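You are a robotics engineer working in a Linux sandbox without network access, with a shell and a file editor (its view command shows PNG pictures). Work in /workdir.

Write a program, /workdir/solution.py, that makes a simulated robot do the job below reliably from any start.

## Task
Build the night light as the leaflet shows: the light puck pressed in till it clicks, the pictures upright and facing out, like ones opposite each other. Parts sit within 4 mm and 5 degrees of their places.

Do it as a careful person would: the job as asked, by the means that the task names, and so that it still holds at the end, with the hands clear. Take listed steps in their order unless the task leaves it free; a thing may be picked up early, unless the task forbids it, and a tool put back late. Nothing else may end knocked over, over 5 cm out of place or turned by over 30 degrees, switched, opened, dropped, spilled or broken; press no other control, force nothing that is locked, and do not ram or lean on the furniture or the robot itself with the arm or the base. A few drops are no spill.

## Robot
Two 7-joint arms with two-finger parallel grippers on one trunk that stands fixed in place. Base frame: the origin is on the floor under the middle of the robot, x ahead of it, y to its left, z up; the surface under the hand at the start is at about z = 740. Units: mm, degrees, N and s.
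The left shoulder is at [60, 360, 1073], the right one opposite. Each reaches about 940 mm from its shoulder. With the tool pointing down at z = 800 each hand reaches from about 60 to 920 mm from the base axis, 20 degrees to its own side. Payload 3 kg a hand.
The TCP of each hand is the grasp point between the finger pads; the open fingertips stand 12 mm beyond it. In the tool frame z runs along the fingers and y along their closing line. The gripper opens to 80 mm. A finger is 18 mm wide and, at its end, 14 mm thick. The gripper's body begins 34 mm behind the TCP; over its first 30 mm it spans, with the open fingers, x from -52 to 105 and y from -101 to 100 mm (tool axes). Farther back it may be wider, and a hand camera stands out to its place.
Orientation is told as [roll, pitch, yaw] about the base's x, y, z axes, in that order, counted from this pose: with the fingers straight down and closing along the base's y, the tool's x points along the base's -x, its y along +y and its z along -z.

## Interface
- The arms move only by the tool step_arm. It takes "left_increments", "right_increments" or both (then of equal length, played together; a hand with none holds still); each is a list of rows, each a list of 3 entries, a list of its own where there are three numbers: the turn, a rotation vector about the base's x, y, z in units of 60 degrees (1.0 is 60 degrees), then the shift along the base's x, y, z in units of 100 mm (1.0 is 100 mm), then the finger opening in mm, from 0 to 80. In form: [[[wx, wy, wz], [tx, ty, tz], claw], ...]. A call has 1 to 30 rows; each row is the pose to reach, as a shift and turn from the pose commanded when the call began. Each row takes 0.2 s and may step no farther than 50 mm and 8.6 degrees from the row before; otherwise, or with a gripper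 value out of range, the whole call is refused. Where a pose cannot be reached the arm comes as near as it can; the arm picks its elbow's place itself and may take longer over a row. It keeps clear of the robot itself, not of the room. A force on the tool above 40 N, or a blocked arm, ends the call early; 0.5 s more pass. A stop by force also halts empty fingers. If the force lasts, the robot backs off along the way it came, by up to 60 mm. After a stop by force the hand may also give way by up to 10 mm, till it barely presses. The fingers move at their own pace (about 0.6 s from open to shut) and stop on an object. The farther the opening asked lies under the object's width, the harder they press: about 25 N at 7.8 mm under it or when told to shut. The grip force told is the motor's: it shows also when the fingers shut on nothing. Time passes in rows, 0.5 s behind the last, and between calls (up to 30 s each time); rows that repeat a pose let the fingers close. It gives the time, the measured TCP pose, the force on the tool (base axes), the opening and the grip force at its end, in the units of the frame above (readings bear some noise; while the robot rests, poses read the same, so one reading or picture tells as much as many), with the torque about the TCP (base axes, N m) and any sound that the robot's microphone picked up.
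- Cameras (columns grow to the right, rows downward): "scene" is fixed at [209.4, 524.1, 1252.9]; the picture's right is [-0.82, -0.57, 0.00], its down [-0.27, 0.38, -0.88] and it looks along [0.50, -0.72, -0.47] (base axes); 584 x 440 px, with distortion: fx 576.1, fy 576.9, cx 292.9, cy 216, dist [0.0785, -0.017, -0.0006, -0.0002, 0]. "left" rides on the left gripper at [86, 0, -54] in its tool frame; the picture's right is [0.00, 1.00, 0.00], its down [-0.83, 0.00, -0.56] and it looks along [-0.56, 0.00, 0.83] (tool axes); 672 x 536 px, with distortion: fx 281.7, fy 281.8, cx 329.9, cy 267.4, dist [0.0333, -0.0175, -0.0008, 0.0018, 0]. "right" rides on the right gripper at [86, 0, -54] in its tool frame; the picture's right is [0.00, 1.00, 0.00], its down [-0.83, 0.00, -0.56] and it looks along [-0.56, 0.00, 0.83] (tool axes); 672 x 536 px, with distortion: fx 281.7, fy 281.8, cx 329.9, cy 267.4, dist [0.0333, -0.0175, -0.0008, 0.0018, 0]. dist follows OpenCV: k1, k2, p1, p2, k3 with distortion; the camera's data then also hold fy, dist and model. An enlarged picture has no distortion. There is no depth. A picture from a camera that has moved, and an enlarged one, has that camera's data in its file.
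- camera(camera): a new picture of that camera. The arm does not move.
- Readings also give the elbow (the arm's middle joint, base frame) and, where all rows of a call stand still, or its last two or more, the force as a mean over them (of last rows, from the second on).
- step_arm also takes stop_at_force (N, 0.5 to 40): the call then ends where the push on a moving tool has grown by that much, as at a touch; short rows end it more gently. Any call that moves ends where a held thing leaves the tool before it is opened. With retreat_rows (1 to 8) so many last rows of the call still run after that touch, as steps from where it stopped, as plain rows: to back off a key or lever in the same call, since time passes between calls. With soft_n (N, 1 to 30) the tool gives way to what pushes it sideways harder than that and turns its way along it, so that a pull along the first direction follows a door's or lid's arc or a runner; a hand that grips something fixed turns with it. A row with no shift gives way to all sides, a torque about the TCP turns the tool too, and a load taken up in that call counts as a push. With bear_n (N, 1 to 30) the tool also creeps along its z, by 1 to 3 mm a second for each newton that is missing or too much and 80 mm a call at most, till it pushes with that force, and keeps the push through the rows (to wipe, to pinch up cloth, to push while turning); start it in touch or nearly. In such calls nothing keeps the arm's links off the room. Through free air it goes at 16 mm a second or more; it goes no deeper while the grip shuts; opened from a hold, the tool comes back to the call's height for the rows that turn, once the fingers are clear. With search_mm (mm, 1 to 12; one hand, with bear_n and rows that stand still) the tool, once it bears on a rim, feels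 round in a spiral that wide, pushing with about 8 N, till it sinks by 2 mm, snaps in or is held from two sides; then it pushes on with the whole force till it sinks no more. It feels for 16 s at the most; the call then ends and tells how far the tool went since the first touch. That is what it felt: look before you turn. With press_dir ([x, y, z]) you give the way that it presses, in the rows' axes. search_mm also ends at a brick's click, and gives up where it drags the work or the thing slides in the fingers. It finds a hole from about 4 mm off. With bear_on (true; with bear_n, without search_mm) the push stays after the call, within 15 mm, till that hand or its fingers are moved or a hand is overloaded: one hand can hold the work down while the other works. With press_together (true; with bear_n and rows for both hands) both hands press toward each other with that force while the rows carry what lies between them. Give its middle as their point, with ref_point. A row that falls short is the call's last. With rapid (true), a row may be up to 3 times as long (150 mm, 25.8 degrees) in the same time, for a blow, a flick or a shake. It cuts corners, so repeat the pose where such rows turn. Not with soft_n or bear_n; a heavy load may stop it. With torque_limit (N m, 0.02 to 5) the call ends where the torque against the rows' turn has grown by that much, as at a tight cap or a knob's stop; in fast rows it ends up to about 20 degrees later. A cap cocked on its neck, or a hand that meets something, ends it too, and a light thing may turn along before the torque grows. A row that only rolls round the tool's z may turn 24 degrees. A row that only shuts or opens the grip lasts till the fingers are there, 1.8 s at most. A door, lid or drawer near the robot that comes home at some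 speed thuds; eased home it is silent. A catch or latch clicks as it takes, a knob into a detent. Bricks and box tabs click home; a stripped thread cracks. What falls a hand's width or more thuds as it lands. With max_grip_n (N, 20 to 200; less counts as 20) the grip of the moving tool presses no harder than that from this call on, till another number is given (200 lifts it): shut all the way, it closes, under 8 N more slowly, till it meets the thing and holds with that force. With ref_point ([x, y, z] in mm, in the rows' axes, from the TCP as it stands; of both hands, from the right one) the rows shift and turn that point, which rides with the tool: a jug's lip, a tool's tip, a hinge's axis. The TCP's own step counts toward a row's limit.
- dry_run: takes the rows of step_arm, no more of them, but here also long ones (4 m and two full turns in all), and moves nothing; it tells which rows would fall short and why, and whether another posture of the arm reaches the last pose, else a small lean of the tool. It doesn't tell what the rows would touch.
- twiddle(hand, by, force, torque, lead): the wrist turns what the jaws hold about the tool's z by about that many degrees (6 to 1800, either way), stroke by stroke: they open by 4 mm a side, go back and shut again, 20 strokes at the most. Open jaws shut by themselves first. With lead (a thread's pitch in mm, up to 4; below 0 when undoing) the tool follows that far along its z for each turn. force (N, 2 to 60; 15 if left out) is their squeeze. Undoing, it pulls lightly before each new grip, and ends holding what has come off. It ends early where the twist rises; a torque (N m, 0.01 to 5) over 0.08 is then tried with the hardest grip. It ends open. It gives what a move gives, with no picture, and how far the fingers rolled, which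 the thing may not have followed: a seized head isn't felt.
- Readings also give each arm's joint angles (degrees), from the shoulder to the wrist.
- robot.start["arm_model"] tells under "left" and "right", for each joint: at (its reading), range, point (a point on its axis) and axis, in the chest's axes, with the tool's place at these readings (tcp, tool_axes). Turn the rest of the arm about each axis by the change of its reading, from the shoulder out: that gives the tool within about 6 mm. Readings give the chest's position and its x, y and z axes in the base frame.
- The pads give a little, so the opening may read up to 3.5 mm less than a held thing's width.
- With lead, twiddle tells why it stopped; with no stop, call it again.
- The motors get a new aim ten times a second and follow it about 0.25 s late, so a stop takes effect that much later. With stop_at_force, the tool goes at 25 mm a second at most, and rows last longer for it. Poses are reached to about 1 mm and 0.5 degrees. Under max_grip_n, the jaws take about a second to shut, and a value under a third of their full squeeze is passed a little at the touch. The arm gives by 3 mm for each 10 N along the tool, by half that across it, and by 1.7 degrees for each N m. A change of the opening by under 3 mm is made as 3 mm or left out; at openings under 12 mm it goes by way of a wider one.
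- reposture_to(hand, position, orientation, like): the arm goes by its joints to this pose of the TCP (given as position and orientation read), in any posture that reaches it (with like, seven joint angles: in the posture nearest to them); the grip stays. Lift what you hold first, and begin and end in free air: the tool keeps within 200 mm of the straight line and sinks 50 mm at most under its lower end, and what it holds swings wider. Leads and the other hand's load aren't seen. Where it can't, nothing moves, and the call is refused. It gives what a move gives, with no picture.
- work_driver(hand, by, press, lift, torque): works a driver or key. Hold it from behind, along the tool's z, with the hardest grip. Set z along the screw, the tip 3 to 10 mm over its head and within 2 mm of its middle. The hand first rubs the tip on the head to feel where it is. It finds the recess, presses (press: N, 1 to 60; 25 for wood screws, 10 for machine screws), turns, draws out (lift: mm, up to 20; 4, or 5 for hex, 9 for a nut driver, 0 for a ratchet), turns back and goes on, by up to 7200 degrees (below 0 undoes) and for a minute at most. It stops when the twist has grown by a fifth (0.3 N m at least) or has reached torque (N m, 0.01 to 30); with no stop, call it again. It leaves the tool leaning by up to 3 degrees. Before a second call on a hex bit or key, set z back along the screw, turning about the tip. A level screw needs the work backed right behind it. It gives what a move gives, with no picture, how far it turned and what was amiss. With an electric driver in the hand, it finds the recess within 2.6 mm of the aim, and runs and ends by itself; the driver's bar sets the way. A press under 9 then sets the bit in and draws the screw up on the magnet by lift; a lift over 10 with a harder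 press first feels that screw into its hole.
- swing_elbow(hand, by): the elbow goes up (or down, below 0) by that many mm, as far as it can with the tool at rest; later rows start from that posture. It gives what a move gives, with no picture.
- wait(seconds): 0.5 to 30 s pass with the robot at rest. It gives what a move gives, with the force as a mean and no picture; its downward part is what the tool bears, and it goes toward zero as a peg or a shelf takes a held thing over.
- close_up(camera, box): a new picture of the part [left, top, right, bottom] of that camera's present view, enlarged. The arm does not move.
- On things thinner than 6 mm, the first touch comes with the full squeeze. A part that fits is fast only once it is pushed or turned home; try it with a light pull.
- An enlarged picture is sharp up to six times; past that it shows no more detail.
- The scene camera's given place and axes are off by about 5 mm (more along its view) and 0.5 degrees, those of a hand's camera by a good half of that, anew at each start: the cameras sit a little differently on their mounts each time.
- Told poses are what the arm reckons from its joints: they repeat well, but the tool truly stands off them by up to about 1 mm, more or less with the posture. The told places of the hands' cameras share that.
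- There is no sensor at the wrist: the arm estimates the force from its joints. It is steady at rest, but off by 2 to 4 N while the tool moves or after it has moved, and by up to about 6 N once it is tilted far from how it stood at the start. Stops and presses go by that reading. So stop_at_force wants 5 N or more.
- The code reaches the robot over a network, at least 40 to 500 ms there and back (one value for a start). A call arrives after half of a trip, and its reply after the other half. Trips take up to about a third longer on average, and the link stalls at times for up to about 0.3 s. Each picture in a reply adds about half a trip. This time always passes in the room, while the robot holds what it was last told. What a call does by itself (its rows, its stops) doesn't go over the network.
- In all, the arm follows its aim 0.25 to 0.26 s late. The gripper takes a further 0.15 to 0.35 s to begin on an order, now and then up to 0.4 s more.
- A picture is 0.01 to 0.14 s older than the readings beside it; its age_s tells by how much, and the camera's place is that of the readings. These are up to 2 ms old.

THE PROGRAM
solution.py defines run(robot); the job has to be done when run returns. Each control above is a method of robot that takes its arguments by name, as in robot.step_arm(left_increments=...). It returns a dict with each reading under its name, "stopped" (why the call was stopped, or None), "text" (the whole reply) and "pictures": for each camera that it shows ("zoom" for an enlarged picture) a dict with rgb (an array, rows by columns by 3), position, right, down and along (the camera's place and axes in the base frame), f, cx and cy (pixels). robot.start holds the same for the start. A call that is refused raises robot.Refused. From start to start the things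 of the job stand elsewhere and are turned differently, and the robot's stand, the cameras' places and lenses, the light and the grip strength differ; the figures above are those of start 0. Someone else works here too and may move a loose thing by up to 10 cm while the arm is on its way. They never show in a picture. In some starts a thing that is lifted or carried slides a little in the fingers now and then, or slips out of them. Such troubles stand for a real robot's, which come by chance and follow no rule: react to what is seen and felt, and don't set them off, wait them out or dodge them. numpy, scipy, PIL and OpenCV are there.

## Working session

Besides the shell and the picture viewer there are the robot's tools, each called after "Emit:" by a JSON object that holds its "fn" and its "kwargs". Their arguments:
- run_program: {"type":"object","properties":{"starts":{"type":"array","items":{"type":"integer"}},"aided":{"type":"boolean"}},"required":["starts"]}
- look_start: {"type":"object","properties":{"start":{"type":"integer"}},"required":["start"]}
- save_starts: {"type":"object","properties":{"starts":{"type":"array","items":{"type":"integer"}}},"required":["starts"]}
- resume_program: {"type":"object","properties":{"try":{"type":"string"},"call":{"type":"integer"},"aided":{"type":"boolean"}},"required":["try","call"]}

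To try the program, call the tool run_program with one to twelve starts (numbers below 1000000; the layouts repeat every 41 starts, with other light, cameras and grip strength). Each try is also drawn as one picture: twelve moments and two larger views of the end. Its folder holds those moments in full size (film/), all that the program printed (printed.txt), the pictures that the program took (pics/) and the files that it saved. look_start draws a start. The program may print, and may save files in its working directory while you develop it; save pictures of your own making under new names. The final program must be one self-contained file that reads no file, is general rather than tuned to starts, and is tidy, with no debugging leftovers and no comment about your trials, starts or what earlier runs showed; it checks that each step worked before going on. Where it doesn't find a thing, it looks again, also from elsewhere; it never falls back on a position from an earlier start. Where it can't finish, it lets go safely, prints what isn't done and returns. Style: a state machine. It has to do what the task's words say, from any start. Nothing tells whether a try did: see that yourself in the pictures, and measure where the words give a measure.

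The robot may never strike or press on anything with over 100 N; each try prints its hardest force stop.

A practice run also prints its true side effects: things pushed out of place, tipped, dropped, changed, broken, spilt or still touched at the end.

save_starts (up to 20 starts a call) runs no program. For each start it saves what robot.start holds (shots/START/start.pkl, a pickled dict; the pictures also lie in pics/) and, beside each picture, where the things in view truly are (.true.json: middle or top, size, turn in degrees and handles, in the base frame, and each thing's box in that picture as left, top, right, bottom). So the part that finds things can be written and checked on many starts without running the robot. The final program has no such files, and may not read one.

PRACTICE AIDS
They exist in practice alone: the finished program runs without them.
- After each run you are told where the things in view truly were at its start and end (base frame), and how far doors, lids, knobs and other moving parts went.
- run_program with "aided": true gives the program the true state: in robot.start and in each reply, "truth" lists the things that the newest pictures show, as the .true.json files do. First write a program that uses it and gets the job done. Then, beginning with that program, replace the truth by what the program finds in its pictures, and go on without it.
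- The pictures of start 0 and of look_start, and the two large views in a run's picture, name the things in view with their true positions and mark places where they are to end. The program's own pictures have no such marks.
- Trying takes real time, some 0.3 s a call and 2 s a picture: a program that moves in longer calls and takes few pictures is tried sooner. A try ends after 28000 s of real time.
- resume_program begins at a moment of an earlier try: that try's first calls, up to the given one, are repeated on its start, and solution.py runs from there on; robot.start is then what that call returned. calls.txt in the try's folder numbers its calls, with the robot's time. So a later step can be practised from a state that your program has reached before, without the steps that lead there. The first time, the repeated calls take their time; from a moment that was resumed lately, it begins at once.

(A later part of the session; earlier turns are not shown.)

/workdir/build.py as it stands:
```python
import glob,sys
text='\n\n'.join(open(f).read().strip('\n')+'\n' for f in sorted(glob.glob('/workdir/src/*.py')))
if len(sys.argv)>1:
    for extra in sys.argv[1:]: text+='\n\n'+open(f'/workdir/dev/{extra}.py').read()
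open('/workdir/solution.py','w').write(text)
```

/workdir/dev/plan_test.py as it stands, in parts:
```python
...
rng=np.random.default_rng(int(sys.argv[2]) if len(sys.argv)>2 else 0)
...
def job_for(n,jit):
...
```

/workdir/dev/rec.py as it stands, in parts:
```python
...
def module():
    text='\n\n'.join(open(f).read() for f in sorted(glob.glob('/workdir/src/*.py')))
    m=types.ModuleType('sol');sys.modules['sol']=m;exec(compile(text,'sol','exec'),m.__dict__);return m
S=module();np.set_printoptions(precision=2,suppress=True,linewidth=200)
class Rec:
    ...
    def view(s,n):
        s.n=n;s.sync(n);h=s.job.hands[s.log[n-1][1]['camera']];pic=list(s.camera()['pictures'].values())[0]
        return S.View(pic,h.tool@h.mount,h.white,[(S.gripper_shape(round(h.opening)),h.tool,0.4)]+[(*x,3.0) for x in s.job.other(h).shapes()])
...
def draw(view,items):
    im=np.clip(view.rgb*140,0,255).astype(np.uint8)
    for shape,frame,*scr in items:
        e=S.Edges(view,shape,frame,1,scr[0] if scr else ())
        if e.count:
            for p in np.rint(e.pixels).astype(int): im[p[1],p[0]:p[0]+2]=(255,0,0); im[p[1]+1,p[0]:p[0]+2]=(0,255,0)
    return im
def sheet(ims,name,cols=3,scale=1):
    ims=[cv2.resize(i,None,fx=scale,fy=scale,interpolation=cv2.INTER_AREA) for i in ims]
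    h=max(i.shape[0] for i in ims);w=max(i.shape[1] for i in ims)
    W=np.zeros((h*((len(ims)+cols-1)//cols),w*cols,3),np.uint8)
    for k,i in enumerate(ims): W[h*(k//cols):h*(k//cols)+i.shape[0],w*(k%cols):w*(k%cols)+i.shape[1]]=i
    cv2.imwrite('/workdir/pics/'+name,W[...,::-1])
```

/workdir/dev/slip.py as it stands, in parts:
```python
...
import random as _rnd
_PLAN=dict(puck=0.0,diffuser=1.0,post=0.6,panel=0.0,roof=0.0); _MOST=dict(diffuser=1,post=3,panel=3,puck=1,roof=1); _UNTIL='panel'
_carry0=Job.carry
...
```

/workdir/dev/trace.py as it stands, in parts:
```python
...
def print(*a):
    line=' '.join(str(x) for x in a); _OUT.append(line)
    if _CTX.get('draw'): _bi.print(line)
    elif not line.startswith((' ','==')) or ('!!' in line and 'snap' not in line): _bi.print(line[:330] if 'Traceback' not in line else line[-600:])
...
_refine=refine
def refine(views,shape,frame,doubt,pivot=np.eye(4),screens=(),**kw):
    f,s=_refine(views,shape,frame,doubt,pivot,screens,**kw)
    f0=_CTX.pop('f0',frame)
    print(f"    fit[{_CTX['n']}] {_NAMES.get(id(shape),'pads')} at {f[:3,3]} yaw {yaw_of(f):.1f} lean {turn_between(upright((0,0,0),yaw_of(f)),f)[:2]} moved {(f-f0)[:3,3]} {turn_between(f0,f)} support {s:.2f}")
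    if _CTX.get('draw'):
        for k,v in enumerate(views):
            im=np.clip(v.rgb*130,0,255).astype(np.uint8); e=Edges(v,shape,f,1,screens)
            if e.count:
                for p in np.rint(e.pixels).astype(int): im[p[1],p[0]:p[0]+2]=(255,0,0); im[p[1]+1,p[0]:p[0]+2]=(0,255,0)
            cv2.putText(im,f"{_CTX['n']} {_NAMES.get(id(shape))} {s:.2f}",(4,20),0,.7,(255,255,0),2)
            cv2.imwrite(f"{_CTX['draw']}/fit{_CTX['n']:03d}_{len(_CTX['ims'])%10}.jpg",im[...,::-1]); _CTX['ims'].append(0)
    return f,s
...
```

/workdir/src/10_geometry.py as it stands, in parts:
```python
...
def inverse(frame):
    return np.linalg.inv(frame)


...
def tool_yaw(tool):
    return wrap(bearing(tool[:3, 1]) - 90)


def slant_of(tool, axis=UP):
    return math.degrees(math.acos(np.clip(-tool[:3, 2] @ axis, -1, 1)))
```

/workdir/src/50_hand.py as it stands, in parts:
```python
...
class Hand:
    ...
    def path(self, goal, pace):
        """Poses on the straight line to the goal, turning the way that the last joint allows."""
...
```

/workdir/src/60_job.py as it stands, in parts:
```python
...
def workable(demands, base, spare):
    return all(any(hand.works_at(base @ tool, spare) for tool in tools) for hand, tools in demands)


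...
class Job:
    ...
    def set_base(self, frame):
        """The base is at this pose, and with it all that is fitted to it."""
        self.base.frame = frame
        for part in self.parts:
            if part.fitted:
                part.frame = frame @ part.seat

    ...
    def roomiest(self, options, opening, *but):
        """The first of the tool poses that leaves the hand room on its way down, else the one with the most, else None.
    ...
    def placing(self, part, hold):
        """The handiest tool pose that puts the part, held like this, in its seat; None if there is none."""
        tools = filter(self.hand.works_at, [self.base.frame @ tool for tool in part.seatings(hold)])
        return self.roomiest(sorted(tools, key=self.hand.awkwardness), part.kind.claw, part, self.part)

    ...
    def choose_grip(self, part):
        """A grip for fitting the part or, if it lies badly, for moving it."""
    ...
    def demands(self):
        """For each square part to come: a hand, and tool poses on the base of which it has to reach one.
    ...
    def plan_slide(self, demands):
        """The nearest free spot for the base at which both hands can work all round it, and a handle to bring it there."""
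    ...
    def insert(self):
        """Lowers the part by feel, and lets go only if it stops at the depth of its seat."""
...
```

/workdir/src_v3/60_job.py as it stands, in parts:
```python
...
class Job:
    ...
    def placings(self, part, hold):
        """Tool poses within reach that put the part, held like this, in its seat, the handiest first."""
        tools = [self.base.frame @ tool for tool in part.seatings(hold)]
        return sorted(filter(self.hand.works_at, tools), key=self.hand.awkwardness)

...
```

Emit:
{"fn": "run_program", "kwargs": {"starts": [246,247,248,249], "aided": true}}

```text
start 246: the program ran to its end; ended at 298 s after 157 calls; force stops 0; side effects: none; picture: runs/022_start246/film.png
truly, at the start (base frame, mm): lamp base middle [661.0, -70.0, 750.0], turned -162.0 degrees; yellow diffuser middle [629.0, 130.0, 772.0], turned -28.0 degrees; lamp post middle [695.0, 247.0, 794.0], turned -99.0 degrees; lamp post middle [688.0, 204.0, 794.0], turned -99.0 degrees; lamp post middle [681.0, 160.0, 794.0], turned -99.0 degrees; lamp post middle [674.0, 117.0, 794.0], turned -99.0 degrees; whale panel middle [725.0, -257.0, 785.0], turned -106.0 degrees; jellyfish panel middle [680.0, -244.0, 785.0], turned -106.0 degrees; jellyfish panel middle [592.0, -219.0, 785.0], turned -106.0 degrees; whale panel middle [636.0, -232.0, 785.0], turned -106.0 degrees; lamp roof middle [626.0, -351.0, 768.0], turned -106.0 degrees; light puck middle [644.0, 202.0, 761.0], turned -10.0 degrees; beige lamp tray middle [630.0, 190.0, 749.0], turned -99.0 degrees; green lamp tray middle [640.0, -301.0, 751.0], turned -106.0 degrees
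truly, at the end (base frame, mm): lamp base middle [642.0, -74.0, 750.0], turned -161.0 degrees; yellow diffuser middle [642.0, -74.0, 800.0], turned 127.0 degrees; lamp post middle [695.0, 247.0, 794.0], turned -99.0 degrees; lamp post middle [688.0, 203.0, 794.0], turned -99.0 degrees; lamp post middle [681.0, 160.0, 794.0], turned -99.0 degrees; lamp post middle [729.0, 106.0, 757.0], turned -102.0 degrees; whale panel middle [725.0, -257.0, 785.0], turned -106.0 degrees; jellyfish panel middle [680.0, -244.0, 785.0], turned -106.0 degrees; jellyfish panel middle [592.0, -219.0, 785.0], turned -106.0 degrees; whale panel middle [636.0, -232.0, 785.0], turned -106.0 degrees; lamp roof middle [626.0, -351.0, 768.0], turned -106.0 degrees; light puck middle [642.0, -74.0, 771.0], turned 159.0 degrees; beige lamp tray middle [630.0, 190.0, 749.0], turned -99.0 degrees; night light leaflet middle [964.0, 8.0, 873.0], turned -79.0 degrees; green lamp tray middle [640.0, -301.0, 751.0], turned -106.0 degrees
  !![82] l [631.3 131.9 878. ] [ -0.1 -26.3 -14.9] F [ 1.9 -1.9 -0.9] o 34.1 0.0   thud q [ 42  25 -17 129  26   2 -12]
CARRY: DROPPED diffuser
CARRY: DROPPED post
SEEK post [673. 119. 794.] tilt 0 true ([681.0, 160.0, 794.0], 0)
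                   ~~~~~~~~~~~~~~~~~~~^^^^^^^^^^^^^^^^^^^^^^^^^^^^^^^^^^^^^^^^^^^^^
  File "solution.py", line 1025, in guess_attitude
    return clearly_best([refine(views, part.shape, frame, (5, 5, 5, 8, 8, 8), pose(part.shape.middle),
                         ~~~~~~^^^^^^^^^^^^^^^^^^^^^^^^^^^^^^^^^^^^^^^^^^^^^^^^^^^^^^^^^^^^^^^^^^^^^^^
                                self.screens(part), (3, 2, 1.4, 1, 1)) for frame in [part.frame] + guesses])[0]
                                ^^^^^^^^^^^^^^^^^^^^^^^^^^^^^^^^^^^^^^
TypeError: refine() takes from 4 to 6 positional arguments but 7 were given

start 247: the program ran to its end; ended at 197 s after 146 calls; force stops 0; side effects: none; picture: runs/022_start247/film.png
truly, at the start (base frame, mm): lamp base middle [741.0, -25.0, 750.0], turned -140.0 degrees; yellow diffuser middle [678.0, 180.0, 772.0], turned 11.0 degrees; lamp post middle [780.0, 293.0, 794.0], turned -93.0 degrees; lamp post middle [778.0, 249.0, 794.0], turned -93.0 degrees; lamp post middle [776.0, 205.0, 794.0], turned -93.0 degrees; lamp post middle [774.0, 161.0, 794.0], turned -93.0 degrees; whale panel middle [826.0, -208.0, 785.0], turned -97.0 degrees; jellyfish panel middle [780.0, -202.0, 785.0], turned -97.0 degrees; jellyfish panel middle [689.0, -190.0, 785.0], turned -97.0 degrees; whale panel middle [734.0, -196.0, 785.0], turned -97.0 degrees; lamp roof middle [742.0, -316.0, 768.0], turned -97.0 degrees; light puck middle [684.0, 271.0, 761.0], turned -93.0 degrees; green lamp tray middle [749.0, -264.0, 751.0], turned -97.0 degrees; beige lamp tray middle [722.0, 230.0, 749.0], turned -93.0 degrees
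truly, at the end (base frame, mm): lamp base middle [687.0, -10.0, 750.0], turned -145.0 degrees; yellow diffuser middle [686.0, -10.0, 800.0], turned 0.0 degrees; lamp post middle [780.0, 293.0, 794.0], turned -93.0 degrees; lamp post middle [778.0, 249.0, 794.0], turned -93.0 degrees; lamp post middle [776.0, 205.0, 794.0], turned -93.0 degrees; lamp post middle [737.0, 223.0, 752.0], turned 11.0 degrees; whale panel middle [826.0, -208.0, 785.0], turned -97.0 degrees; jellyfish panel middle [780.0, -202.0, 785.0], turned -97.0 degrees; jellyfish panel middle [689.0, -190.0, 785.0], turned -97.0 degrees; whale panel middle [734.0, -196.0, 785.0], turned -97.0 degrees; lamp roof middle [742.0, -316.0, 768.0], turned -97.0 degrees; light puck middle [687.0, -10.0, 771.0], turned -104.0 degrees; beige lamp tray middle [722.0, 230.0, 749.0], turned -93.0 degrees; night light leaflet middle [1044.0, 112.0, 873.0], turned -93.0 degrees; green lamp tray middle [749.0, -264.0, 751.0], turned -97.0 degrees
  !![76] l [678.4 180.3 895.6] [  0.    0.2 -15. ] F [ 0.6 -0.4  0.4] o 33.5 0.0   thud q [ 16  29   0 106   0  46   1]
CARRY: DROPPED diffuser
  !![130] l [777.9 154.7 952.1] [  0.    0.  -92.8] F [ 0.1  1.6 -0.1] o 21.0 0.0   thud q [  5  44  15  72 -12  66 -71]
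CARRY: DROPPED post
SEEK post [763. 155. 794.] tilt 0 true ([776.0, 205.0, 794.0], 0)
                   ~~~~~~~~~~~~~~~~~~~^^^^^^^^^^^^^^^^^^^^^^^^^^^^^^^^^^^^^^^^^^^^^
  File "solution.py", line 1025, in guess_attitude
    return clearly_best([refine(views, part.shape, frame, (5, 5, 5, 8, 8, 8), pose(part.shape.middle),
                         ~~~~~~^^^^^^^^^^^^^^^^^^^^^^^^^^^^^^^^^^^^^^^^^^^^^^^^^^^^^^^^^^^^^^^^^^^^^^^
                                self.screens(part), (3, 2, 1.4, 1, 1)) for frame in [part.frame] + guesses])[0]
                                ^^^^^^^^^^^^^^^^^^^^^^^^^^^^^^^^^^^^^^
TypeError: refine() takes from 4 to 6 positional arguments but 7 were given

start 248: the program ran to its end; ended at 340 s after 250 calls; force stops 0; side effects: none; picture: runs/022_start248/film.png
truly, at the start (base frame, mm): lamp base middle [621.0, 22.0, 750.0], turned 173.0 degrees; yellow diffuser middle [616.0, 178.0, 772.0], turned -148.0 degrees; lamp post middle [689.0, 298.0, 794.0], turned -86.0 degrees; lamp post middle [692.0, 254.0, 794.0], turned -86.0 degrees; lamp post middle [695.0, 210.0, 794.0], turned -86.0 degrees; lamp post middle [699.0, 166.0, 794.0], turned -86.0 degrees; whale panel middle [700.0, -149.0, 785.0], turned -90.0 degrees; jellyfish panel middle [654.0, -149.0, 785.0], turned -90.0 degrees; jellyfish panel middle [562.0, -149.0, 785.0], turned -90.0 degrees; whale panel middle [608.0, -149.0, 785.0], turned -90.0 degrees; lamp roof middle [631.0, -267.0, 768.0], turned -90.0 degrees; light puck middle [596.0, 265.0, 761.0], turned -86.0 degrees; beige lamp tray middle [639.0, 228.0, 749.0], turned -86.0 degrees; green lamp tray middle [631.0, -215.0, 751.0], turned -90.0 degrees
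truly, at the end (base frame, mm): lamp base middle [621.0, 20.0, 750.0], turned -157.0 degrees; yellow diffuser middle [621.0, 20.0, 800.0], turned -155.0 degrees; lamp post middle [765.0, 303.0, 755.0], turned -89.0 degrees; lamp post middle [598.0, -38.0, 796.0], turned 23.0 degrees; lamp post middle [645.0, 78.0, 796.0], turned 22.0 degrees; lamp post middle [679.0, -3.0, 796.0], turned 23.0 degrees; whale panel middle [700.0, -149.0, 785.0], turned -90.0 degrees; jellyfish panel middle [654.0, -149.0, 785.0], turned -90.0 degrees; jellyfish panel middle [562.0, -149.0, 785.0], turned -90.0 degrees; whale panel middle [608.0, -149.0, 785.0], turned -90.0 degrees; lamp roof middle [631.0, -267.0, 768.0], turned -90.0 degrees; light puck middle [621.0, 20.0, 771.0], turned -98.0 degrees; beige lamp tray middle [639.0, 228.0, 749.0], turned -86.0 degrees; green lamp tray middle [631.0, -215.0, 751.0], turned -90.0 degrees; night light leaflet middle [964.0, -79.0, 873.0], turned -74.0 degrees
  !![74] l [616.2 177.4 910.7] [  0.1   0.2 -15. ] F [-0.7  0.1 -0.7] o 33.0 0.0   thud q [ 12  19   6 119  -3  42   5]
CARRY: DROPPED diffuser
  !![226] l [683.5 296.9 943.2] [ 0.2 -0.1  4.7] F [-0.5 -1.6 -0.7] o 21.0 0.1   thud q [ -6  22  13 109  -7  50  15]
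CARRY: DROPPED post
SEEK post [689. 298. 794.] tilt 0 true ([765.0, 303.0, 755.0], 98)
                   ~~~~~~~~~~~~~~~~~~~^^^^^^^^^^^^^^^^^^^^^^^^^^^^^^^^^^^^^^^^^^^^^
  File "solution.py", line 1025, in guess_attitude
    return clearly_best([refine(views, part.shape, frame, (5, 5, 5, 8, 8, 8), pose(part.shape.middle),
                         ~~~~~~^^^^^^^^^^^^^^^^^^^^^^^^^^^^^^^^^^^^^^^^^^^^^^^^^^^^^^^^^^^^^^^^^^^^^^^
                                self.screens(part), (3, 2, 1.4, 1, 1)) for frame in [part.frame] + guesses])[0]
                                ^^^^^^^^^^^^^^^^^^^^^^^^^^^^^^^^^^^^^^
TypeError: refine() takes from 4 to 6 positional arguments but 7 were given

start 249: the program ran to its end; ended at 357 s after 222 calls; force stops 0; side effects: none; picture: runs/022_start249/film.png
truly, at the start (base frame, mm): lamp base middle [683.0, 28.0, 750.0], turned -102.0 degrees; yellow diffuser middle [649.0, 223.0, 772.0], turned -161.0 degrees; lamp post middle [684.0, 346.0, 794.0], turned -87.0 degrees; lamp post middle [686.0, 302.0, 794.0], turned -87.0 degrees; lamp post middle [688.0, 258.0, 794.0], turned -87.0 degrees; lamp post middle [691.0, 214.0, 794.0], turned -87.0 degrees; whale panel middle [721.0, -114.0, 785.0], turned -91.0 degrees; jellyfish panel middle [675.0, -113.0, 785.0], turned -91.0 degrees; jellyfish panel middle [583.0, -112.0, 785.0], turned -91.0 degrees; whale panel middle [629.0, -113.0, 785.0], turned -91.0 degrees; lamp roof middle [651.0, -231.0, 768.0], turned -91.0 degrees; light puck middle [588.0, 303.0, 761.0], turned -155.0 degrees; green lamp tray middle [651.0, -179.0, 751.0], turned -91.0 degrees; beige lamp tray middle [632.0, 277.0, 749.0], turned -87.0 degrees
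truly, at the end (base frame, mm): lamp base middle [682.0, 44.0, 750.0], turned -137.0 degrees; yellow diffuser middle [682.0, 44.0, 800.0], turned -12.0 degrees; lamp post middle [683.0, 351.0, 795.0], turned -87.0 degrees; lamp post middle [683.0, 321.0, 798.0], turned -88.0 degrees; lamp post middle [744.0, 42.0, 796.0], turned -47.0 degrees; lamp post middle [680.0, -18.0, 796.0], turned -47.0 degrees; whale panel middle [721.0, -114.0, 785.0], turned -91.0 degrees; jellyfish panel middle [675.0, -113.0, 785.0], turned -91.0 degrees; jellyfish panel middle [583.0, -112.0, 785.0], turned -91.0 degrees; whale panel middle [629.0, -113.0, 785.0], turned -91.0 degrees; lamp roof middle [651.0, -231.0, 768.0], turned -91.0 degrees; light puck middle [682.0, 44.0, 771.0], turned -158.0 degrees; beige lamp tray middle [632.0, 277.0, 749.0], turned -87.0 degrees; night light leaflet middle [965.0, 42.0, 873.0], turned -96.0 degrees; green lamp tray middle [651.0, -179.0, 751.0], turned -91.0 degrees
LOCATE: the diffuser is not where it was
  !![86] l [656.3 225.  897.7] [  -0.2    0.3 -164.8] F [-1.3  1.7  0.1] o 33.5 0.0   thud q [ -29   32   44  112  -31   48 -132]
CARRY: DROPPED diffuser
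  !![205] l [684.3 295.3 919.6] [ -0.4   0.1 -86.8] F [-0.1  1.4  0.6] o 21.1 0.0   thud q [-31  31  40 108 -25  51 -65]
CARRY: DROPPED post
SEEK post [681. 305. 794.] tilt 0 true ([683.0, 321.0, 798.0], 25)
                   ~~~~~~~~~~~~~~~~~~~^^^^^^^^^^^^^^^^^^^^^^^^^^^^^^^^^^^^^^^^^^^^^
  File "solution.py", line 1025, in guess_attitude
    return clearly_best([refine(views, part.shape, frame, (5, 5, 5, 8, 8, 8), pose(part.shape.middle),
                         ~~~~~~^^^^^^^^^^^^^^^^^^^^^^^^^^^^^^^^^^^^^^^^^^^^^^^^^^^^^^^^^^^^^^^^^^^^^^^
                                self.screens(part), (3, 2, 1.4, 1, 1)) for frame in [part.frame] + guesses])[0]
                                ^^^^^^^^^^^^^^^^^^^^^^^^^^^^^^^^^^^^^^
TypeError: refine() takes from 4 to 6 positional arguments but 7 were given
```

```bash
cd /workdir && sed -i 's/^def refine(views,shape,frame,doubt,pivot=np.eye(4),screens=(),\*\*kw):/def refine(views,shape,frame,doubt,pivot=np.eye(4),screens=(),*a,**kw):/; s/f,s=_refine(views,shape,frame,doubt,pivot,screens,\*\*kw)/f,s=_refine(views,shape,frame,doubt,pivot,screens,*a,**kw)/' dev/trace.py && sed -i "s#glob.glob('/workdir/src/\*.py')#glob.glob(__import__('os').environ.get('SRC','/workdir/src')+'/*.py')#" dev/rec.py && cat > dev/plan_cmp.py <<'E'
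import sys;sys.argv=sys.argv[:1]+['2'];sys.path.insert(0,'/workdir/dev')
from plan_test import *
for rep in range(2):
  for n in range(20):
    job=job_for(n,20 if rep else 0); flips=rng.random(11)
    if job is None: continue
    msg=''
    try:
        dem=job.demands()
        if not S.workable(dem,job.base.frame,8):
            job.hand=min(job.hands.values(),key=lambda each: np.linalg.norm(each.shoulder-job.base.frame[:3,3]))
            spot,pinch,w=job.plan_slide(dem); job.set_base(spot)
        for p,f in zip(job.parts,flips):
            job.hand=job.hands[p.kind.side]; job.part=p
            if p.kind is S.PANEL_KIND and f<.5: p.frame=p.frame@S.HALF_TURN
            g=job.choose_grip(p); h=S.inverse(g)@p.frame
            if hasattr(job,'placing'): t=job.placing(p,h)
            else: t=job.roomiest(job.placings(p,h),p.kind.claw,p,job.base,*[e for e in job.parts if e.fitted and e.kind in (S.PUCK_KIND,S.DIFFUSER_KIND)])
            msg+=f' {p.name[:2]}{S.slant_of(g):.0f}/{S.tool_yaw(g):.0f}/{S.tool_yaw(t):.0f}'
            p.fitted=True; job.set_base(job.base.frame)
    except S.Trouble as e: msg+=' FAIL'
    print(rep,n,msg)
E
(python3 dev/plan_cmp.py > /tmp/a.txt 2>&1 & SRC=/workdir/src_v3 python3 dev/plan_cmp.py > /tmp/b.txt 2>&1; wait); diff /tmp/a.txt /tmp/b.txt | cut -c1-190; head -5 /tmp/a.txt | cut -c1-190; grep FAIL /tmp/a.txt
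```

```text
0 0  pu14/170/-27 di26/-13/-27 po0/-99/18 po0/-99/18 po0/-99/18 po0/-9/18 pa0/74/108 pa0/74/-162 pa0/74/108 pa0/74/-162 ro0/74/18
0 1  pu0/-18/-20 di0/-19/-20 po0/-93/-50 po0/-93/-50 po0/-93/-50 po0/-3/-50 pa0/83/130 pa0/83/40 pa0/83/130 pa0/83/40 ro0/83/40
0 2  pu0/-26/-22 di0/-13/-22 po0/-86/23 po0/-86/23 po0/-86/23 po0/4/23 pa0/90/113 pa0/90/23 pa0/90/113 pa0/90/-157 ro0/90/23
0 3  pu0/-20/-21 di0/-161/-21 po0/-87/24 po0/-87/24 po0/-87/24 po0/3/24 pa0/89/114 pa0/89/-156 pa0/89/114 pa0/89/24 ro0/89/24
0 4  pu0/-18/-19 di0/-21/-19 po0/-93/-49 po0/-93/-49 po0/-93/-49 po0/-3/-49 pa0/72/-139 pa0/72/-49 pa0/72/41 pa0/72/-49 ro0/72/41
```

```bash
cd /workdir && sed -i 's/diffuser=1.0,post=0.6/diffuser=0.0,post=1.0/' dev/slip.py && python3 build.py trace slip
```

```text
(no output)
```

Emit:
{"fn": "run_program", "kwargs": {"starts": [246,247,248,249], "aided": true}}

```text
start 246: the program ran to its end; ended at 900 s after 401 calls; force stops 0; side effects: none; picture: runs/023_start246/film.png
truly, at the start (base frame, mm): lamp base middle [661.0, -70.0, 750.0], turned -162.0 degrees; yellow diffuser middle [629.0, 130.0, 772.0], turned -28.0 degrees; lamp post middle [695.0, 247.0, 794.0], turned -99.0 degrees; lamp post middle [688.0, 204.0, 794.0], turned -99.0 degrees; lamp post middle [681.0, 160.0, 794.0], turned -99.0 degrees; lamp post middle [674.0, 117.0, 794.0], turned -99.0 degrees; whale panel middle [725.0, -257.0, 785.0], turned -106.0 degrees; jellyfish panel middle [680.0, -244.0, 785.0], turned -106.0 degrees; jellyfish panel middle [592.0, -219.0, 785.0], turned -106.0 degrees; whale panel middle [636.0, -232.0, 785.0], turned -106.0 degrees; lamp roof middle [626.0, -351.0, 768.0], turned -106.0 degrees; light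 puck middle [644.0, 202.0, 761.0], turned -10.0 degrees; beige lamp tray middle [630.0, 190.0, 749.0], turned -99.0 degrees; green lamp tray middle [640.0, -301.0, 751.0], turned -106.0 degrees
truly, at the end (base frame, mm): lamp base middle [653.0, -62.0, 750.0], turned -160.0 degrees; yellow diffuser middle [652.0, -61.0, 800.0], turned -39.0 degrees; lamp post middle [626.0, -118.0, 796.0], turned -70.0 degrees; lamp post middle [679.0, -6.0, 796.0], turned 20.0 degrees; lamp post middle [709.0, -89.0, 796.0], turned 20.0 degrees; lamp post middle [711.0, 71.0, 757.0], turned -142.0 degrees; whale panel middle [725.0, -257.0, 785.0], turned -106.0 degrees; jellyfish panel middle [680.0, -244.0, 785.0], turned -106.0 degrees; jellyfish panel middle [592.0, -219.0, 785.0], turned -106.0 degrees; whale panel middle [636.0, -232.0, 785.0], turned -106.0 degrees; lamp roof middle [626.0, -351.0, 768.0], turned -106.0 degrees; light puck middle [653.0, -62.0, 771.0], turned 160.0 degrees; green lamp tray middle [640.0, -301.0, 751.0], turned -106.0 degrees; beige lamp tray middle [630.0, 191.0, 749.0], turned -99.0 degrees
  !![104] l [672.3 122.6 919.3] [ -0.3  -0.4 -99.2] F [ 0.2 -1.1  0.9] o 21.1 0.0   thud q [ 28  29  -7 102   5  50 -81]
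CARRY: DROPPED post
SEEK post [673. 115. 794.] tilt 0 true ([681.0, 160.0, 794.0], 0)
SEEK: the post was not found
SEEK post [674. 119. 794.] tilt 0 true ([681.0, 160.0, 794.0], 0)
SEEK: the post was not found
SEEK post [711.  72. 756.] tilt 99 true ([711.0, 71.0, 757.0], 99)
LOCATE: the post is not where it was
SEEK post [711.  72. 755.] tilt 99 true ([711.0, 71.0, 757.0], 99)
GRIP slant 15 pitch 110 yaw -52
GRASP: the post is not where it was
SEEK post [706.  67. 755.] tilt 99 true ([711.0, 71.0, 757.0], 99)
SEEK: the post was not found
SEEK post [706.  67. 755.] tilt 99 true ([711.0, 71.0, 757.0], 99)
SEEK: the post was not found
SEEK post [706.  67. 755.] tilt 99 true ([711.0, 71.0, 757.0], 99)
SEEK: the post was not found
SEEK post [706.  67. 755.] tilt 99 true ([711.0, 71.0, 757.0], 99)
SEEK: the post was not found
Not fitted: post, panel, panel, panel, panel, roof

start 247: the program ran to its end; ended at 751 s after 351 calls; force stops 0; side effects: none; picture: runs/023_start247/film.png
truly, at the start (base frame, mm): lamp base middle [741.0, -25.0, 750.0], turned -140.0 degrees; yellow diffuser middle [678.0, 180.0, 772.0], turned 11.0 degrees; lamp post middle [780.0, 293.0, 794.0], turned -93.0 degrees; lamp post middle [778.0, 249.0, 794.0], turned -93.0 degrees; lamp post middle [776.0, 205.0, 794.0], turned -93.0 degrees; lamp post middle [774.0, 161.0, 794.0], turned -93.0 degrees; whale panel middle [826.0, -208.0, 785.0], turned -97.0 degrees; jellyfish panel middle [780.0, -202.0, 785.0], turned -97.0 degrees; jellyfish panel middle [689.0, -190.0, 785.0], turned -97.0 degrees; whale panel middle [734.0, -196.0, 785.0], turned -97.0 degrees; lamp roof middle [742.0, -316.0, 768.0], turned -97.0 degrees; light puck middle [684.0, 271.0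, 761.0], turned -93.0 degrees; green lamp tray middle [749.0, -264.0, 751.0], turned -97.0 degrees; beige lamp tray middle [722.0, 230.0, 749.0], turned -93.0 degrees
truly, at the end (base frame, mm): lamp base middle [688.0, -10.0, 750.0], turned -145.0 degrees; yellow diffuser middle [687.0, -10.0, 800.0], turned 0.0 degrees; lamp post middle [780.0, 293.0, 794.0], turned -93.0 degrees; lamp post middle [778.0, 249.0, 794.0], turned -93.0 degrees; lamp post middle [776.0, 205.0, 794.0], turned -93.0 degrees; lamp post middle [785.0, 90.0, 752.0], turned -177.0 degrees; whale panel middle [826.0, -208.0, 785.0], turned -97.0 degrees; jellyfish panel middle [780.0, -202.0, 785.0], turned -97.0 degrees; jellyfish panel middle [689.0, -190.0, 785.0], turned -97.0 degrees; whale panel middle [734.0, -196.0, 785.0], turned -97.0 degrees; lamp roof middle [742.0, -316.0, 768.0], turned -97.0 degrees; light puck middle [688.0, -10.0, 771.0], turned -103.0 degrees
CARRY: DROPPED post
SEEK post [779. 164. 795.] tilt 0 true ([779.0, 165.0, 807.0], 0)
  !![143] l [773.2 163.  937.8] [  0.2   0.2 -93.4] F [ 1.   0.1 -0.1] o 20.7 0.1   thud q [  2  44  19  75 -15  63 -71]
CARRY: DROPPED post
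SEEK post [769. 155. 794.] tilt 0 true ([776.0, 205.0, 794.0], 0)
SEEK: the post was not found
SEEK post [769. 155. 794.] tilt 0 true ([776.0, 205.0, 794.0], 0)
SEEK: the post was not found
SEEK post [769. 155. 794.] tilt 0 true ([776.0, 205.0, 794.0], 0)
SEEK: the post was not found
SEEK post [766. 154. 794.] tilt 0 true ([776.0, 205.0, 794.0], 0)
SEEK: the post was not found
SEEK post [766. 154. 794.] tilt 0 true ([776.0, 205.0, 794.0], 0)
SEEK: the post was not found
SEEK post [766. 154. 794.] tilt 0 true ([776.0, 205.0, 794.0], 0)
SEEK: the post was not found
SEEK post [766. 154. 794.] tilt 0 true ([776.0, 205.0, 794.0], 0)
SEEK: the post was not found
Not fitted: post, post, post, post, panel, panel, panel, panel, roof

start 248: the program ran to its end; ended at 710 s after 404 calls; force stops 0; side effects: none; picture: runs/023_start248/film.png
truly, at the start (base frame, mm): lamp base middle [621.0, 22.0, 750.0], turned 173.0 degrees; yellow diffuser middle [616.0, 178.0, 772.0], turned -148.0 degrees; lamp post middle [689.0, 298.0, 794.0], turned -86.0 degrees; lamp post middle [692.0, 254.0, 794.0], turned -86.0 degrees; lamp post middle [695.0, 210.0, 794.0], turned -86.0 degrees; lamp post middle [699.0, 166.0, 794.0], turned -86.0 degrees; whale panel middle [700.0, -149.0, 785.0], turned -90.0 degrees; jellyfish panel middle [654.0, -149.0, 785.0], turned -90.0 degrees; jellyfish panel middle [562.0, -149.0, 785.0], turned -90.0 degrees; whale panel middle [608.0, -149.0, 785.0], turned -90.0 degrees; lamp roof middle [631.0, -267.0, 768.0], turned -90.0 degrees; light puck middle [596.0, 265.0, 761.0], turned -86.0 degrees; beige lamp tray middle [639.0, 228.0, 749.0], turned -86.0 degrees; green lamp tray middle [631.0, -215.0, 751.0],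 turned -90.0 degrees
truly, at the end (base frame, mm): lamp base middle [621.0, 19.0, 750.0], turned -157.0 degrees; yellow diffuser middle [621.0, 19.0, 800.0], turned -156.0 degrees; lamp post middle [597.0, -38.0, 796.0], turned -68.0 degrees; lamp post middle [644.0, 77.0, 796.0], turned 22.0 degrees; lamp post middle [678.0, -5.0, 796.0], turned 23.0 degrees; lamp post middle [645.0, 164.0, 757.0], turned -87.0 degrees; whale panel middle [700.0, -149.0, 785.0], turned -90.0 degrees; jellyfish panel middle [654.0, -149.0, 785.0], turned -90.0 degrees; jellyfish panel middle [562.0, -149.0, 785.0], turned -90.0 degrees; whale panel middle [608.0, -149.0, 785.0], turned -90.0 degrees; lamp roof middle [631.0, -267.0, 768.0], turned -90.0 degrees; light puck middle [621.0, 19.0, 771.0], turned -94.0 degrees; beige lamp tray middle [640.0, 228.0, 749.0], turned -86.0 degrees; green lamp tray middle [631.0, -215.0, 751.0], turned -90.0 degrees
  !![102] l [698.6 167.9 935.3] [ -0.3   0.2 -85.5] F [-0.1 -0.6  0.1] o 0.0 31.7  stopped in row 3 (left hand): the held thing left the tool; the commanded pose is now the measured one  q [  0  30  19  98 -12  54 -61]
CARRY: the left hand lost its part
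SEEK post [699. 162. 794.] tilt 0 true ([695.0, 210.0, 794.0], 0)
SEEK: the post was not found
SEEK post [644. 165. 755.] tilt 96 true ([644.0, 164.0, 757.0], 96)
LOCATE: the left hand has no way to get at the post
SEEK post [645. 165. 755.] tilt 96 true ([645.0, 164.0, 757.0], 96)
LOCATE: the left hand has no way to get at the post
SEEK post [645. 165. 755.] tilt 96 true ([645.0, 164.0, 757.0], 96)
LOCATE: the left hand has no way to get at the post
SEEK post [645. 165. 756.] tilt 96 true ([645.0, 164.0, 757.0], 96)
LOCATE: the left hand has no way to get at the post
SEEK post [645. 165. 755.] tilt 96 true ([645.0, 164.0, 757.0], 96)
LOCATE: the left hand has no way to get at the post
SEEK post [645. 165. 755.] tilt 96 true ([645.0, 164.0, 757.0], 96)
LOCATE: the left hand has no way to get at the post
SEEK post [645. 165. 754.] tilt 97 true ([645.0, 164.0, 757.0], 96)
LOCATE: the left hand has no way to get at the post
Not fitted: post, panel, panel, panel, panel, roof

start 249: the program ran to its end; ended at 647 s after 375 calls; force stops 0; side effects: none; picture: runs/023_start249/film.png
truly, at the start (base frame, mm): lamp base middle [683.0, 28.0, 750.0], turned -102.0 degrees; yellow diffuser middle [649.0, 223.0, 772.0], turned -161.0 degrees; lamp post middle [684.0, 346.0, 794.0], turned -87.0 degrees; lamp post middle [686.0, 302.0, 794.0], turned -87.0 degrees; lamp post middle [688.0, 258.0, 794.0], turned -87.0 degrees; lamp post middle [691.0, 214.0, 794.0], turned -87.0 degrees; whale panel middle [721.0, -114.0, 785.0], turned -91.0 degrees; jellyfish panel middle [675.0, -113.0, 785.0], turned -91.0 degrees; jellyfish panel middle [583.0, -112.0, 785.0], turned -91.0 degrees; whale panel middle [629.0, -113.0, 785.0], turned -91.0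 degrees; lamp roof middle [651.0, -231.0, 768.0], turned -91.0 degrees; light puck middle [588.0, 303.0, 761.0], turned -155.0 degrees; green lamp tray middle [651.0, -179.0, 751.0], turned -91.0 degrees; beige lamp tray middle [632.0, 277.0, 749.0], turned -87.0 degrees
truly, at the end (base frame, mm): lamp base middle [680.0, 35.0, 750.0], turned -65.0 degrees; yellow diffuser middle [681.0, 36.0, 800.0], turned -16.0 degrees; lamp post middle [659.0, -23.0, 796.0], turned -65.0 degrees; lamp post middle [701.0, 94.0, 796.0], turned 25.0 degrees; lamp post middle [739.0, 14.0, 796.0], turned -65.0 degrees; lamp post middle [622.0, 57.0, 796.0], turned 115.0 degrees; whale panel middle [721.0, -114.0, 785.0], turned -91.0 degrees; jellyfish panel middle [675.0, -113.0, 785.0], turned -91.0 degrees; jellyfish panel middle [583.0, -112.0, 785.0], turned -91.0 degrees; whale panel middle [629.0, -113.0, 785.0], turned -91.0 degrees; lamp roof middle [651.0, -231.0, 768.0], turned -91.0 degrees; light puck middle [680.0, 35.0, 771.0], turned -161.0 degrees; beige lamp tray middle [632.0, 274.0, 749.0], turned -87.0 degrees
  !![107] l [695.6 207.7 945.8] [  0.1   0.3 -87.1] F [-2.1 -0.5  1.5] o 21.1 0.1   thud q [ -6  27  22 102 -13  53 -66]
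CARRY: DROPPED post
SEEK post [649. 269. 754.] tilt 90 true ([649.0, 268.0, 752.0], 90)
GRIP slant 0 pitch 90 yaw -69
SEEK post [602. 277. 754.] tilt 90 true ([603.0, 276.0, 752.0], 90)
GRIP slant 45 pitch 45 yaw 171
GRASP: the post is not between the fingers
SEEK post [603. 277. 753.] tilt 90 true ([603.0, 276.0, 752.0], 90)
GRIP slant 45 pitch 45 yaw 171
Not fitted: panel, panel, panel, panel, roof
```

```bash
cd /workdir && for r in 246 247; do grep -v 'shows\|^    \[\|DIFFUSER\|ROOF\|BASE\|PUCK' runs/023_start$r/trace.txt | sed -n '/DROPPED/,$p' | sed 's/lean.*support/s/; s/    fit//' | cut -c1-70 | awk '/^==/{printf "\n%s ",$2$4;next} /^\[/{ $2="";$3=""; gsub(/\.[0-9]+ /," "); printf "%s; ",$0;next} {printf "%s",substr($0,1,30)}' | grep 'seek\|locate\|grasp' | cut -c1-520 | head -14; echo; done; grep -A8 'GRIP slant 45' runs/023_start249/trace.txt | cut -c1-200 | head -24
```

```text
seek[112] [121]   [670 115 757.25] yaw -17 s 0.35; [121]   [687 97 764.68] yaw 38 s 0.81; [121]   [688 99 761.87] yaw 36 s 0.84; [121]   [688 97 764.58] yaw 36 s 0.79; [130]   [743 36 747.42] yaw 35 s 0.43; [130]   [733 43 752.79] yaw 44 s 0.47; [130]   [689 100 760.63] yaw 36 s 0.48; [130]   [687 98 763.94] yaw 21 s 0.54; SEEK post [673. 115. 794.] tilSEEK: the post was not found
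seek[135] [144]   [670 116 764.86] yaw -19 s 0.33; [144]   [687 97 760.11] yaw -147 s 0.66; [144]   [738 35 747.58] yaw -130 s 0.66; [144]   [739 35 747.07] yaw -129 s 0.65; [153]   [684 96 758.48] yaw 158 s 0.39; [153]   [684 96 759.32] yaw -146 s 0.44; [153]   [738 31 745.34] yaw -139 s 0.37; [153]   [739 32 746 ] yaw -146 s 0.40; SEEK post [674. 119. 794.] tilSEEK: the post was not found
seek[158] [167]   [670 119 759.72] yaw -8 s 0.37; [167]   [688 98 760.33] yaw 78 s 0.83; [167]   [688 98 760.33] yaw 38 s 0.83; [167]   [739 34 744.84] yaw -123 s 0.63; [176]   [739 32 743.48] yaw 38 s 0.36; [176]   [732 41 752 ] yaw 46 s 0.45; [176]   [688 98 761.37] yaw 38 s 0.79; [176]   [686 97 763.31] yaw 25 s 0.55; SEEK post [711.  72. 756.] til
locate[176] [179]   [681 161 758.06] yaw -9 s 0.92; 
grasp[179] [183]   [681 160 758.31] yaw -9 s 0.90; 
locate[207] [209]   [688 203 757.95] yaw -9 s 0.90; 
grasp[209] [216]   [688 204 758. ] yaw -8 s 0.91; 
locate[239] [241]   [694 247 758 ] yaw -8 s 0.94; 
grasp[241] [245]   [694 247 758.25] yaw -8 s 0.95; 
locate[267] [269]   [682 94 761.27] yaw 38 s 0.50; [270]   [679 93 761.36] yaw 42 s 0.46; LOCATE: the post is not where 
seek[275] [284]   [688 98 759.62] yaw 38 s 0.90; [284]   [688 98 759.62] yaw -101 s 0.90; [284]   [688 98 759.62] yaw 78 s 0.91; [284]   [688 98 759.62] yaw 78 s 0.91; [293]   [688 98 760.62] yaw 38 s 0.91; [293]   [686 97 762.67] yaw 24 s 0.52; [293]   [741 35 747 ] yaw 38 s 0.75; [293]   [743 36 743 ] yaw 45 s 0.40; SEEK post [711.  72. 755.] til
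locate[293] [295]   [683 94 760.65] yaw 38 s 0.59; [296]   [681 93 760.62] yaw 40 s 0.50; GRIP slant 15 pitch 110 yaw -5
grasp[296] [303]   [683 94 760.62] yaw 38 s 0.35; GRASP: the post is not where i
seek[310] [319]   [682 95 760.81] yaw 39 s 0.64; [319]   [686 97 757.93] yaw 54 s 0.64; [319]   [686 97 757.92] yaw 54 s 0.64; [319]   [686 97 757.92] yaw 54 s 0.64; [328]   [682 94 760.99] yaw 39 s 0.44; [328]   [685 97 760.02] yaw 30 s 0.43; [328]   [728 40 749.99] yaw 39 s 0.45; [328]   [732 41 748.69] yaw 48 s 0.41; SEEK post [706.  67. 755.] tilSEEK: the post was not found

seek[110] [119]   [776 163 757.64] yaw 1 s 0.80; [119]   [779 164 769.01] yaw 74 s 0.72; [119]   [779 165. 769.04] yaw 74 s 0.72; [119]   [779 164 769.04] yaw 73 s 0.72; [128]   [778 164 759.27] yaw -2 s 0.70; [128]   [777 164 761.82] yaw 46 s 0.50; [128]   [778 163 836.67] yaw -43 s 0.47; [128]   [778 164 832.23] yaw -2 s 0.62; SEEK post [779. 164. 795.] til
locate[128] [130]   [777 164 759.11] yaw -3 s 0.69; [131]   [775 164 759.22] yaw -3 s 0.69; 
grasp[131] [136]   [778 164 759 ] yaw -9 s 0.68;   !![143] l [773.2 163.  937.8CARRY: DROPPED post
seek[151] [160]   [766 152 760.31] yaw -17 s 0.31; [160]   [774 51 757.13] yaw -3 s 0.54; [160]   [778 123 752.43] yaw 17 s 0.68; [160]   [778 123 752.41] yaw 17 s 0.67; [169]   [779 124 749 ] yaw 4 s 0.41; [169]   [779 124 750.36] yaw 16 s 0.52; [169]   [782 51 744.35] yaw 16 s 0.41; [169]   [783 52 743 ] yaw 172 s 0.37; SEEK post [769. 155. 794.] tilSEEK: the post was not found
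seek[182] [191]   [768 158 757.64] yaw -1 s 0.26; [191]   [778 123 752.51] yaw 15 s 0.64; [191]   [778 123 752.51] yaw 15 s 0.64; [200]   [779 124 749.14] yaw 4 s 0.41; [200]   [778 124 751.21] yaw 15 s 0.55; [200]   [782 51 746.06] yaw 14 s 0.52; [200]   [783 52 743.49] yaw 173 s 0.38; SEEK post [769. 155. 794.] tilSEEK: the post was not found
seek[213] [222]   [770 154 756.32] yaw -15 s 0.23; [222]   [780 61 750.64] yaw 4 s 0.60; [222]   [779 123 752.63] yaw 16 s 0.64; [222]   [779 123 752.63] yaw 16 s 0.64; [231]   [779 124 749.78] yaw 4 s 0.43; [231]   [778 124 751.63] yaw 16 s 0.54; [231]   [782 51 746.03] yaw 15 s 0.50; [231]   [783 52 742.35] yaw 169 s 0.39; SEEK post [769. 155. 794.] tilSEEK: the post was not found
seek[236] [245]   [767 154 758.44] yaw 8 s 0.26; [245]   [779 123 752.24] yaw 15 s 0.65; [245]   [779 123 752.25] yaw 15 s 0.65; [254]   [779 124 748 ] yaw 5 s 0.45; [254]   [782 52 745.87] yaw 16 s 0.49; [254]   [778 124 751.46] yaw 16 s 0.55; [254]   [783 52 743.14] yaw 172 s 0.46; SEEK post [766. 154. 794.] tilSEEK: the post was not found
seek[267] [276]   [766 158 758.34] yaw 8 s 0.24; [276]   [785 140 783.62] yaw -12 s 0.42; [276]   [779 123 752.11] yaw 16 s 0.66; [276]   [779 123 752.12] yaw 16 s 0.66; [285]   [779 125 749.53] yaw 4 s 0.46; [285]   [782 51 745.86] yaw 17 s 0.50; [285]   [778 124 751.82] yaw 21 s 0.55; [285]   [783 52 742.94] yaw 173 s 0.44; SEEK post [766. 154. 794.] tilSEEK: the post was not found
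seek[298] [307]   [765 152 762 ] yaw -1 s 0.27; [307]   [783 124 748.85] yaw 0 s 0.65; [307]   [778 124 752.11] yaw 17 s 0.64; [316]   [781 125 746.16] yaw 2 s 0.44; [316]   [783 53 745.46] yaw -0 s 0.37; [316]   [782 124 746.27] yaw 0 s 0.40; [316]   [782 53 744.92] yaw 177 s 0.39; SEEK post [766. 154. 794.] tilSEEK: the post was not found
seek[329] [338]   [765 151 763.26] yaw -1 s 0.29; [338]   [784 145 780 ] yaw 167 s 0.46; [338]   [779 123 752.19] yaw 16 s 0.65; [338]   [779 123 752.19] yaw 16 s 0.65; [347]   [779 125 749.21] yaw 4 s 0.41; [347]   [782 52 743.93] yaw 16 s 0.41; [347]   [778 125 749.75] yaw 16 s 0.44; [347]   [783 53 741.86] yaw 170 s 0.38; SEEK post [766. 154. 794.] tilSEEK: the post was not found

GRIP slant 45 pitch 45 yaw 171
== grasp post [291] cpu 77
    [292] l [574.3 249.2 890.1] [-0.2  0.1 44.9] F [-0.6  1.1  1.6] o 30.4 0.1    q [ -6  13  18 132  -7  35  62]
    [293] l [573.9 268.4 882.6] [  0.   27.5 -97.1] F [0.1 0.4 1.6] o 30.4 0.0    q [-13  19  30 127 -48  53 -46]
    [294] l [574.5 279.5 877.5] [  0.1  44.8 170.7] F [-0.5  2.3  2.5] o 30.4 0.1    q [ -33   18   38  134 -164   13  -27]
    [295] l [574.  281.4 831.9] [ -0.3  45.1 170.6] F [-1.4  1.1  3.5] o 30.4 0.0    q [ -35   26   39  134 -164   20  -32]
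    [296] l [574.3 280.2 819.3] [  0.2  45.2 170.9] F [-2.1  1.8  2.9] o 30.4 0.1    q [ -37   29   40  134 -164   22  -34]
    [297] l [574.3 281.9 798.2] [ -0.2  44.5 170.7] F [0.2 0.2 2.7] o 30.4 0.0    q [ -38   33   40  133 -163   24  -38]
    [298] l [574.8 279.5 799.4] [  0.3  45.1 171. ] F [-0.4  0.9  2.3] o 30.4 0.0    q [ -40   34   42  133 -163   25  -39]
--
GRIP slant 45 pitch 45 yaw 171
== grasp post [335] cpu 98
    [336] l [574.8 303.1 888.4] [  0.    0.1 -45. ] F [-0.1 -0.5  2. ] o 29.8 0.0    q [-44  18  49 133 -23  37 -22]
    [337] l [574.4 283.4 881.9] [  -0.4   40.9 -176.8] F [-1.1  0.9  2.7] o 29.8 0.0    q [ -44   18   47  137 -130   18  -54]
    [338] l [574.6 280.7 881.1] [  0.4  44.9 171.1] F [-1.3  0.6  3.1] o 29.8 0.1    q [ -52   23   54  135 -154   15  -44]
    [339] l [574.5 280.1 832.6] [ -0.3  44.8 170. ] F [-0.4  2.   2.2] o 29.8 0.0    q [ -48   31   50  135 -158   22  -46]
    [340] l [575.4 280.7 818.2] [ -0.5  45.2 170.4] F [-0.1  1.5  3. ] o 29.8 0.0    q [ -47   34   48  134 -159   24  -46]
    [341] l [573.3 281.2 799.4] [  0.4  45.  171. ] F [0.4 1.4 1.7] o 29.8 0.0    q [ -46   37   47  134 -161   26  -46]
    [342] l [575.2 281.1 798.1] [  0.4  44.9 170.5] F [-0.6  1.2  1.7] o 29.8 0.0    q [ -46   38   47  133 -161   26  -46]
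```

View /workdir/runs/023_start249/film.png

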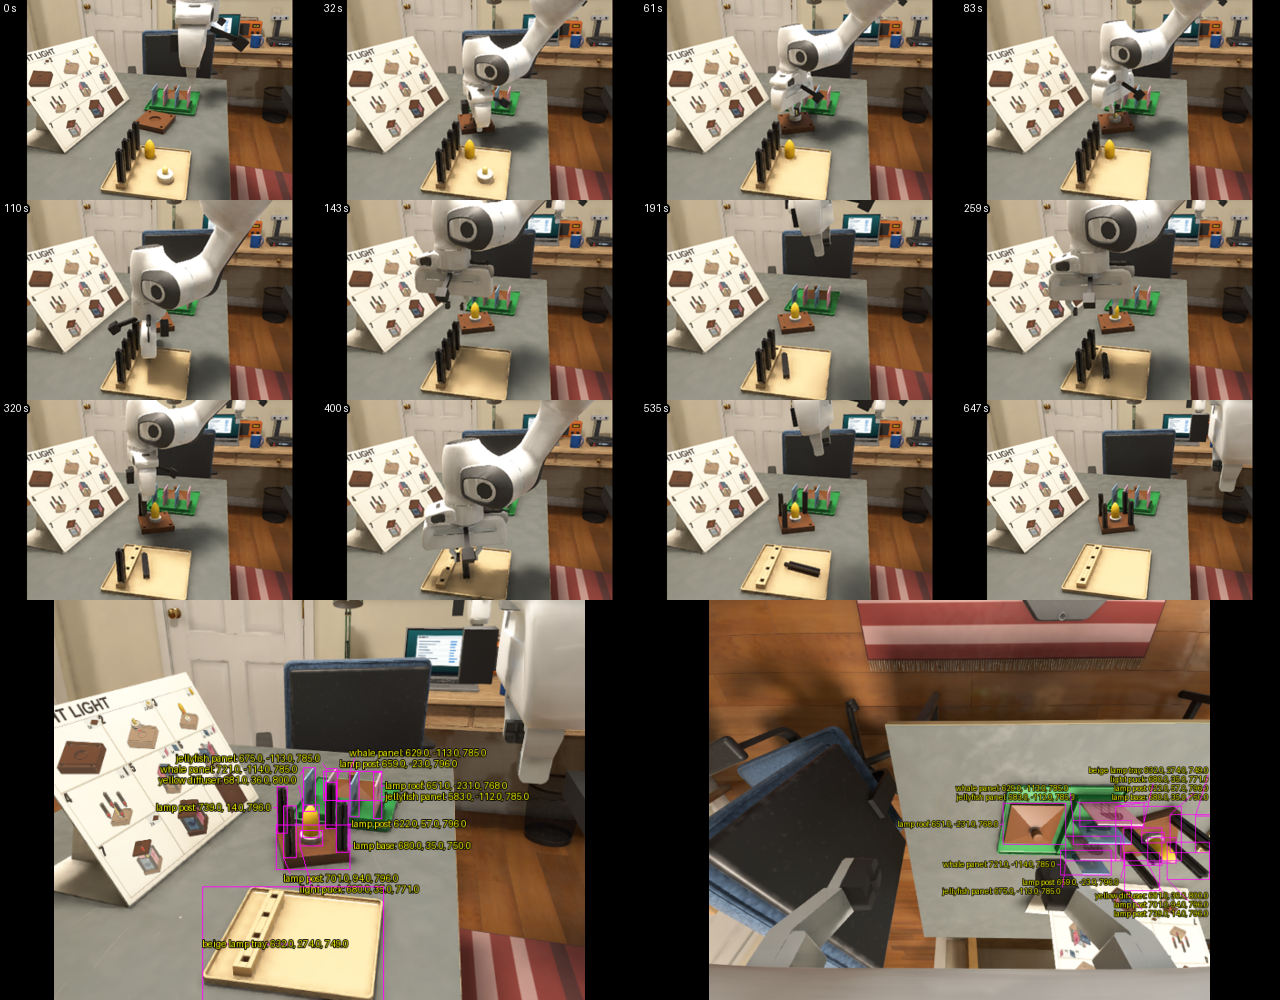

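```bash
cd /workdir && cat > /tmp/v.py <<'E'
import sys;sys.path.insert(0,'/workdir/dev')
from rec import *
ims=[]
for run,ns in(('023_start246',(287,291,293,295)),('023_start247',(163,165,167,169))):
    R=Rec('/workdir/runs/'+run)
    for n in ns:
        n=max(k for k in R.files if k<=n); ims.append(draw(R.view(n),[]))
sheet(ims,'t.png',4,0.5)
E
python3 /tmp/v.py
```

```text
(no output)
```

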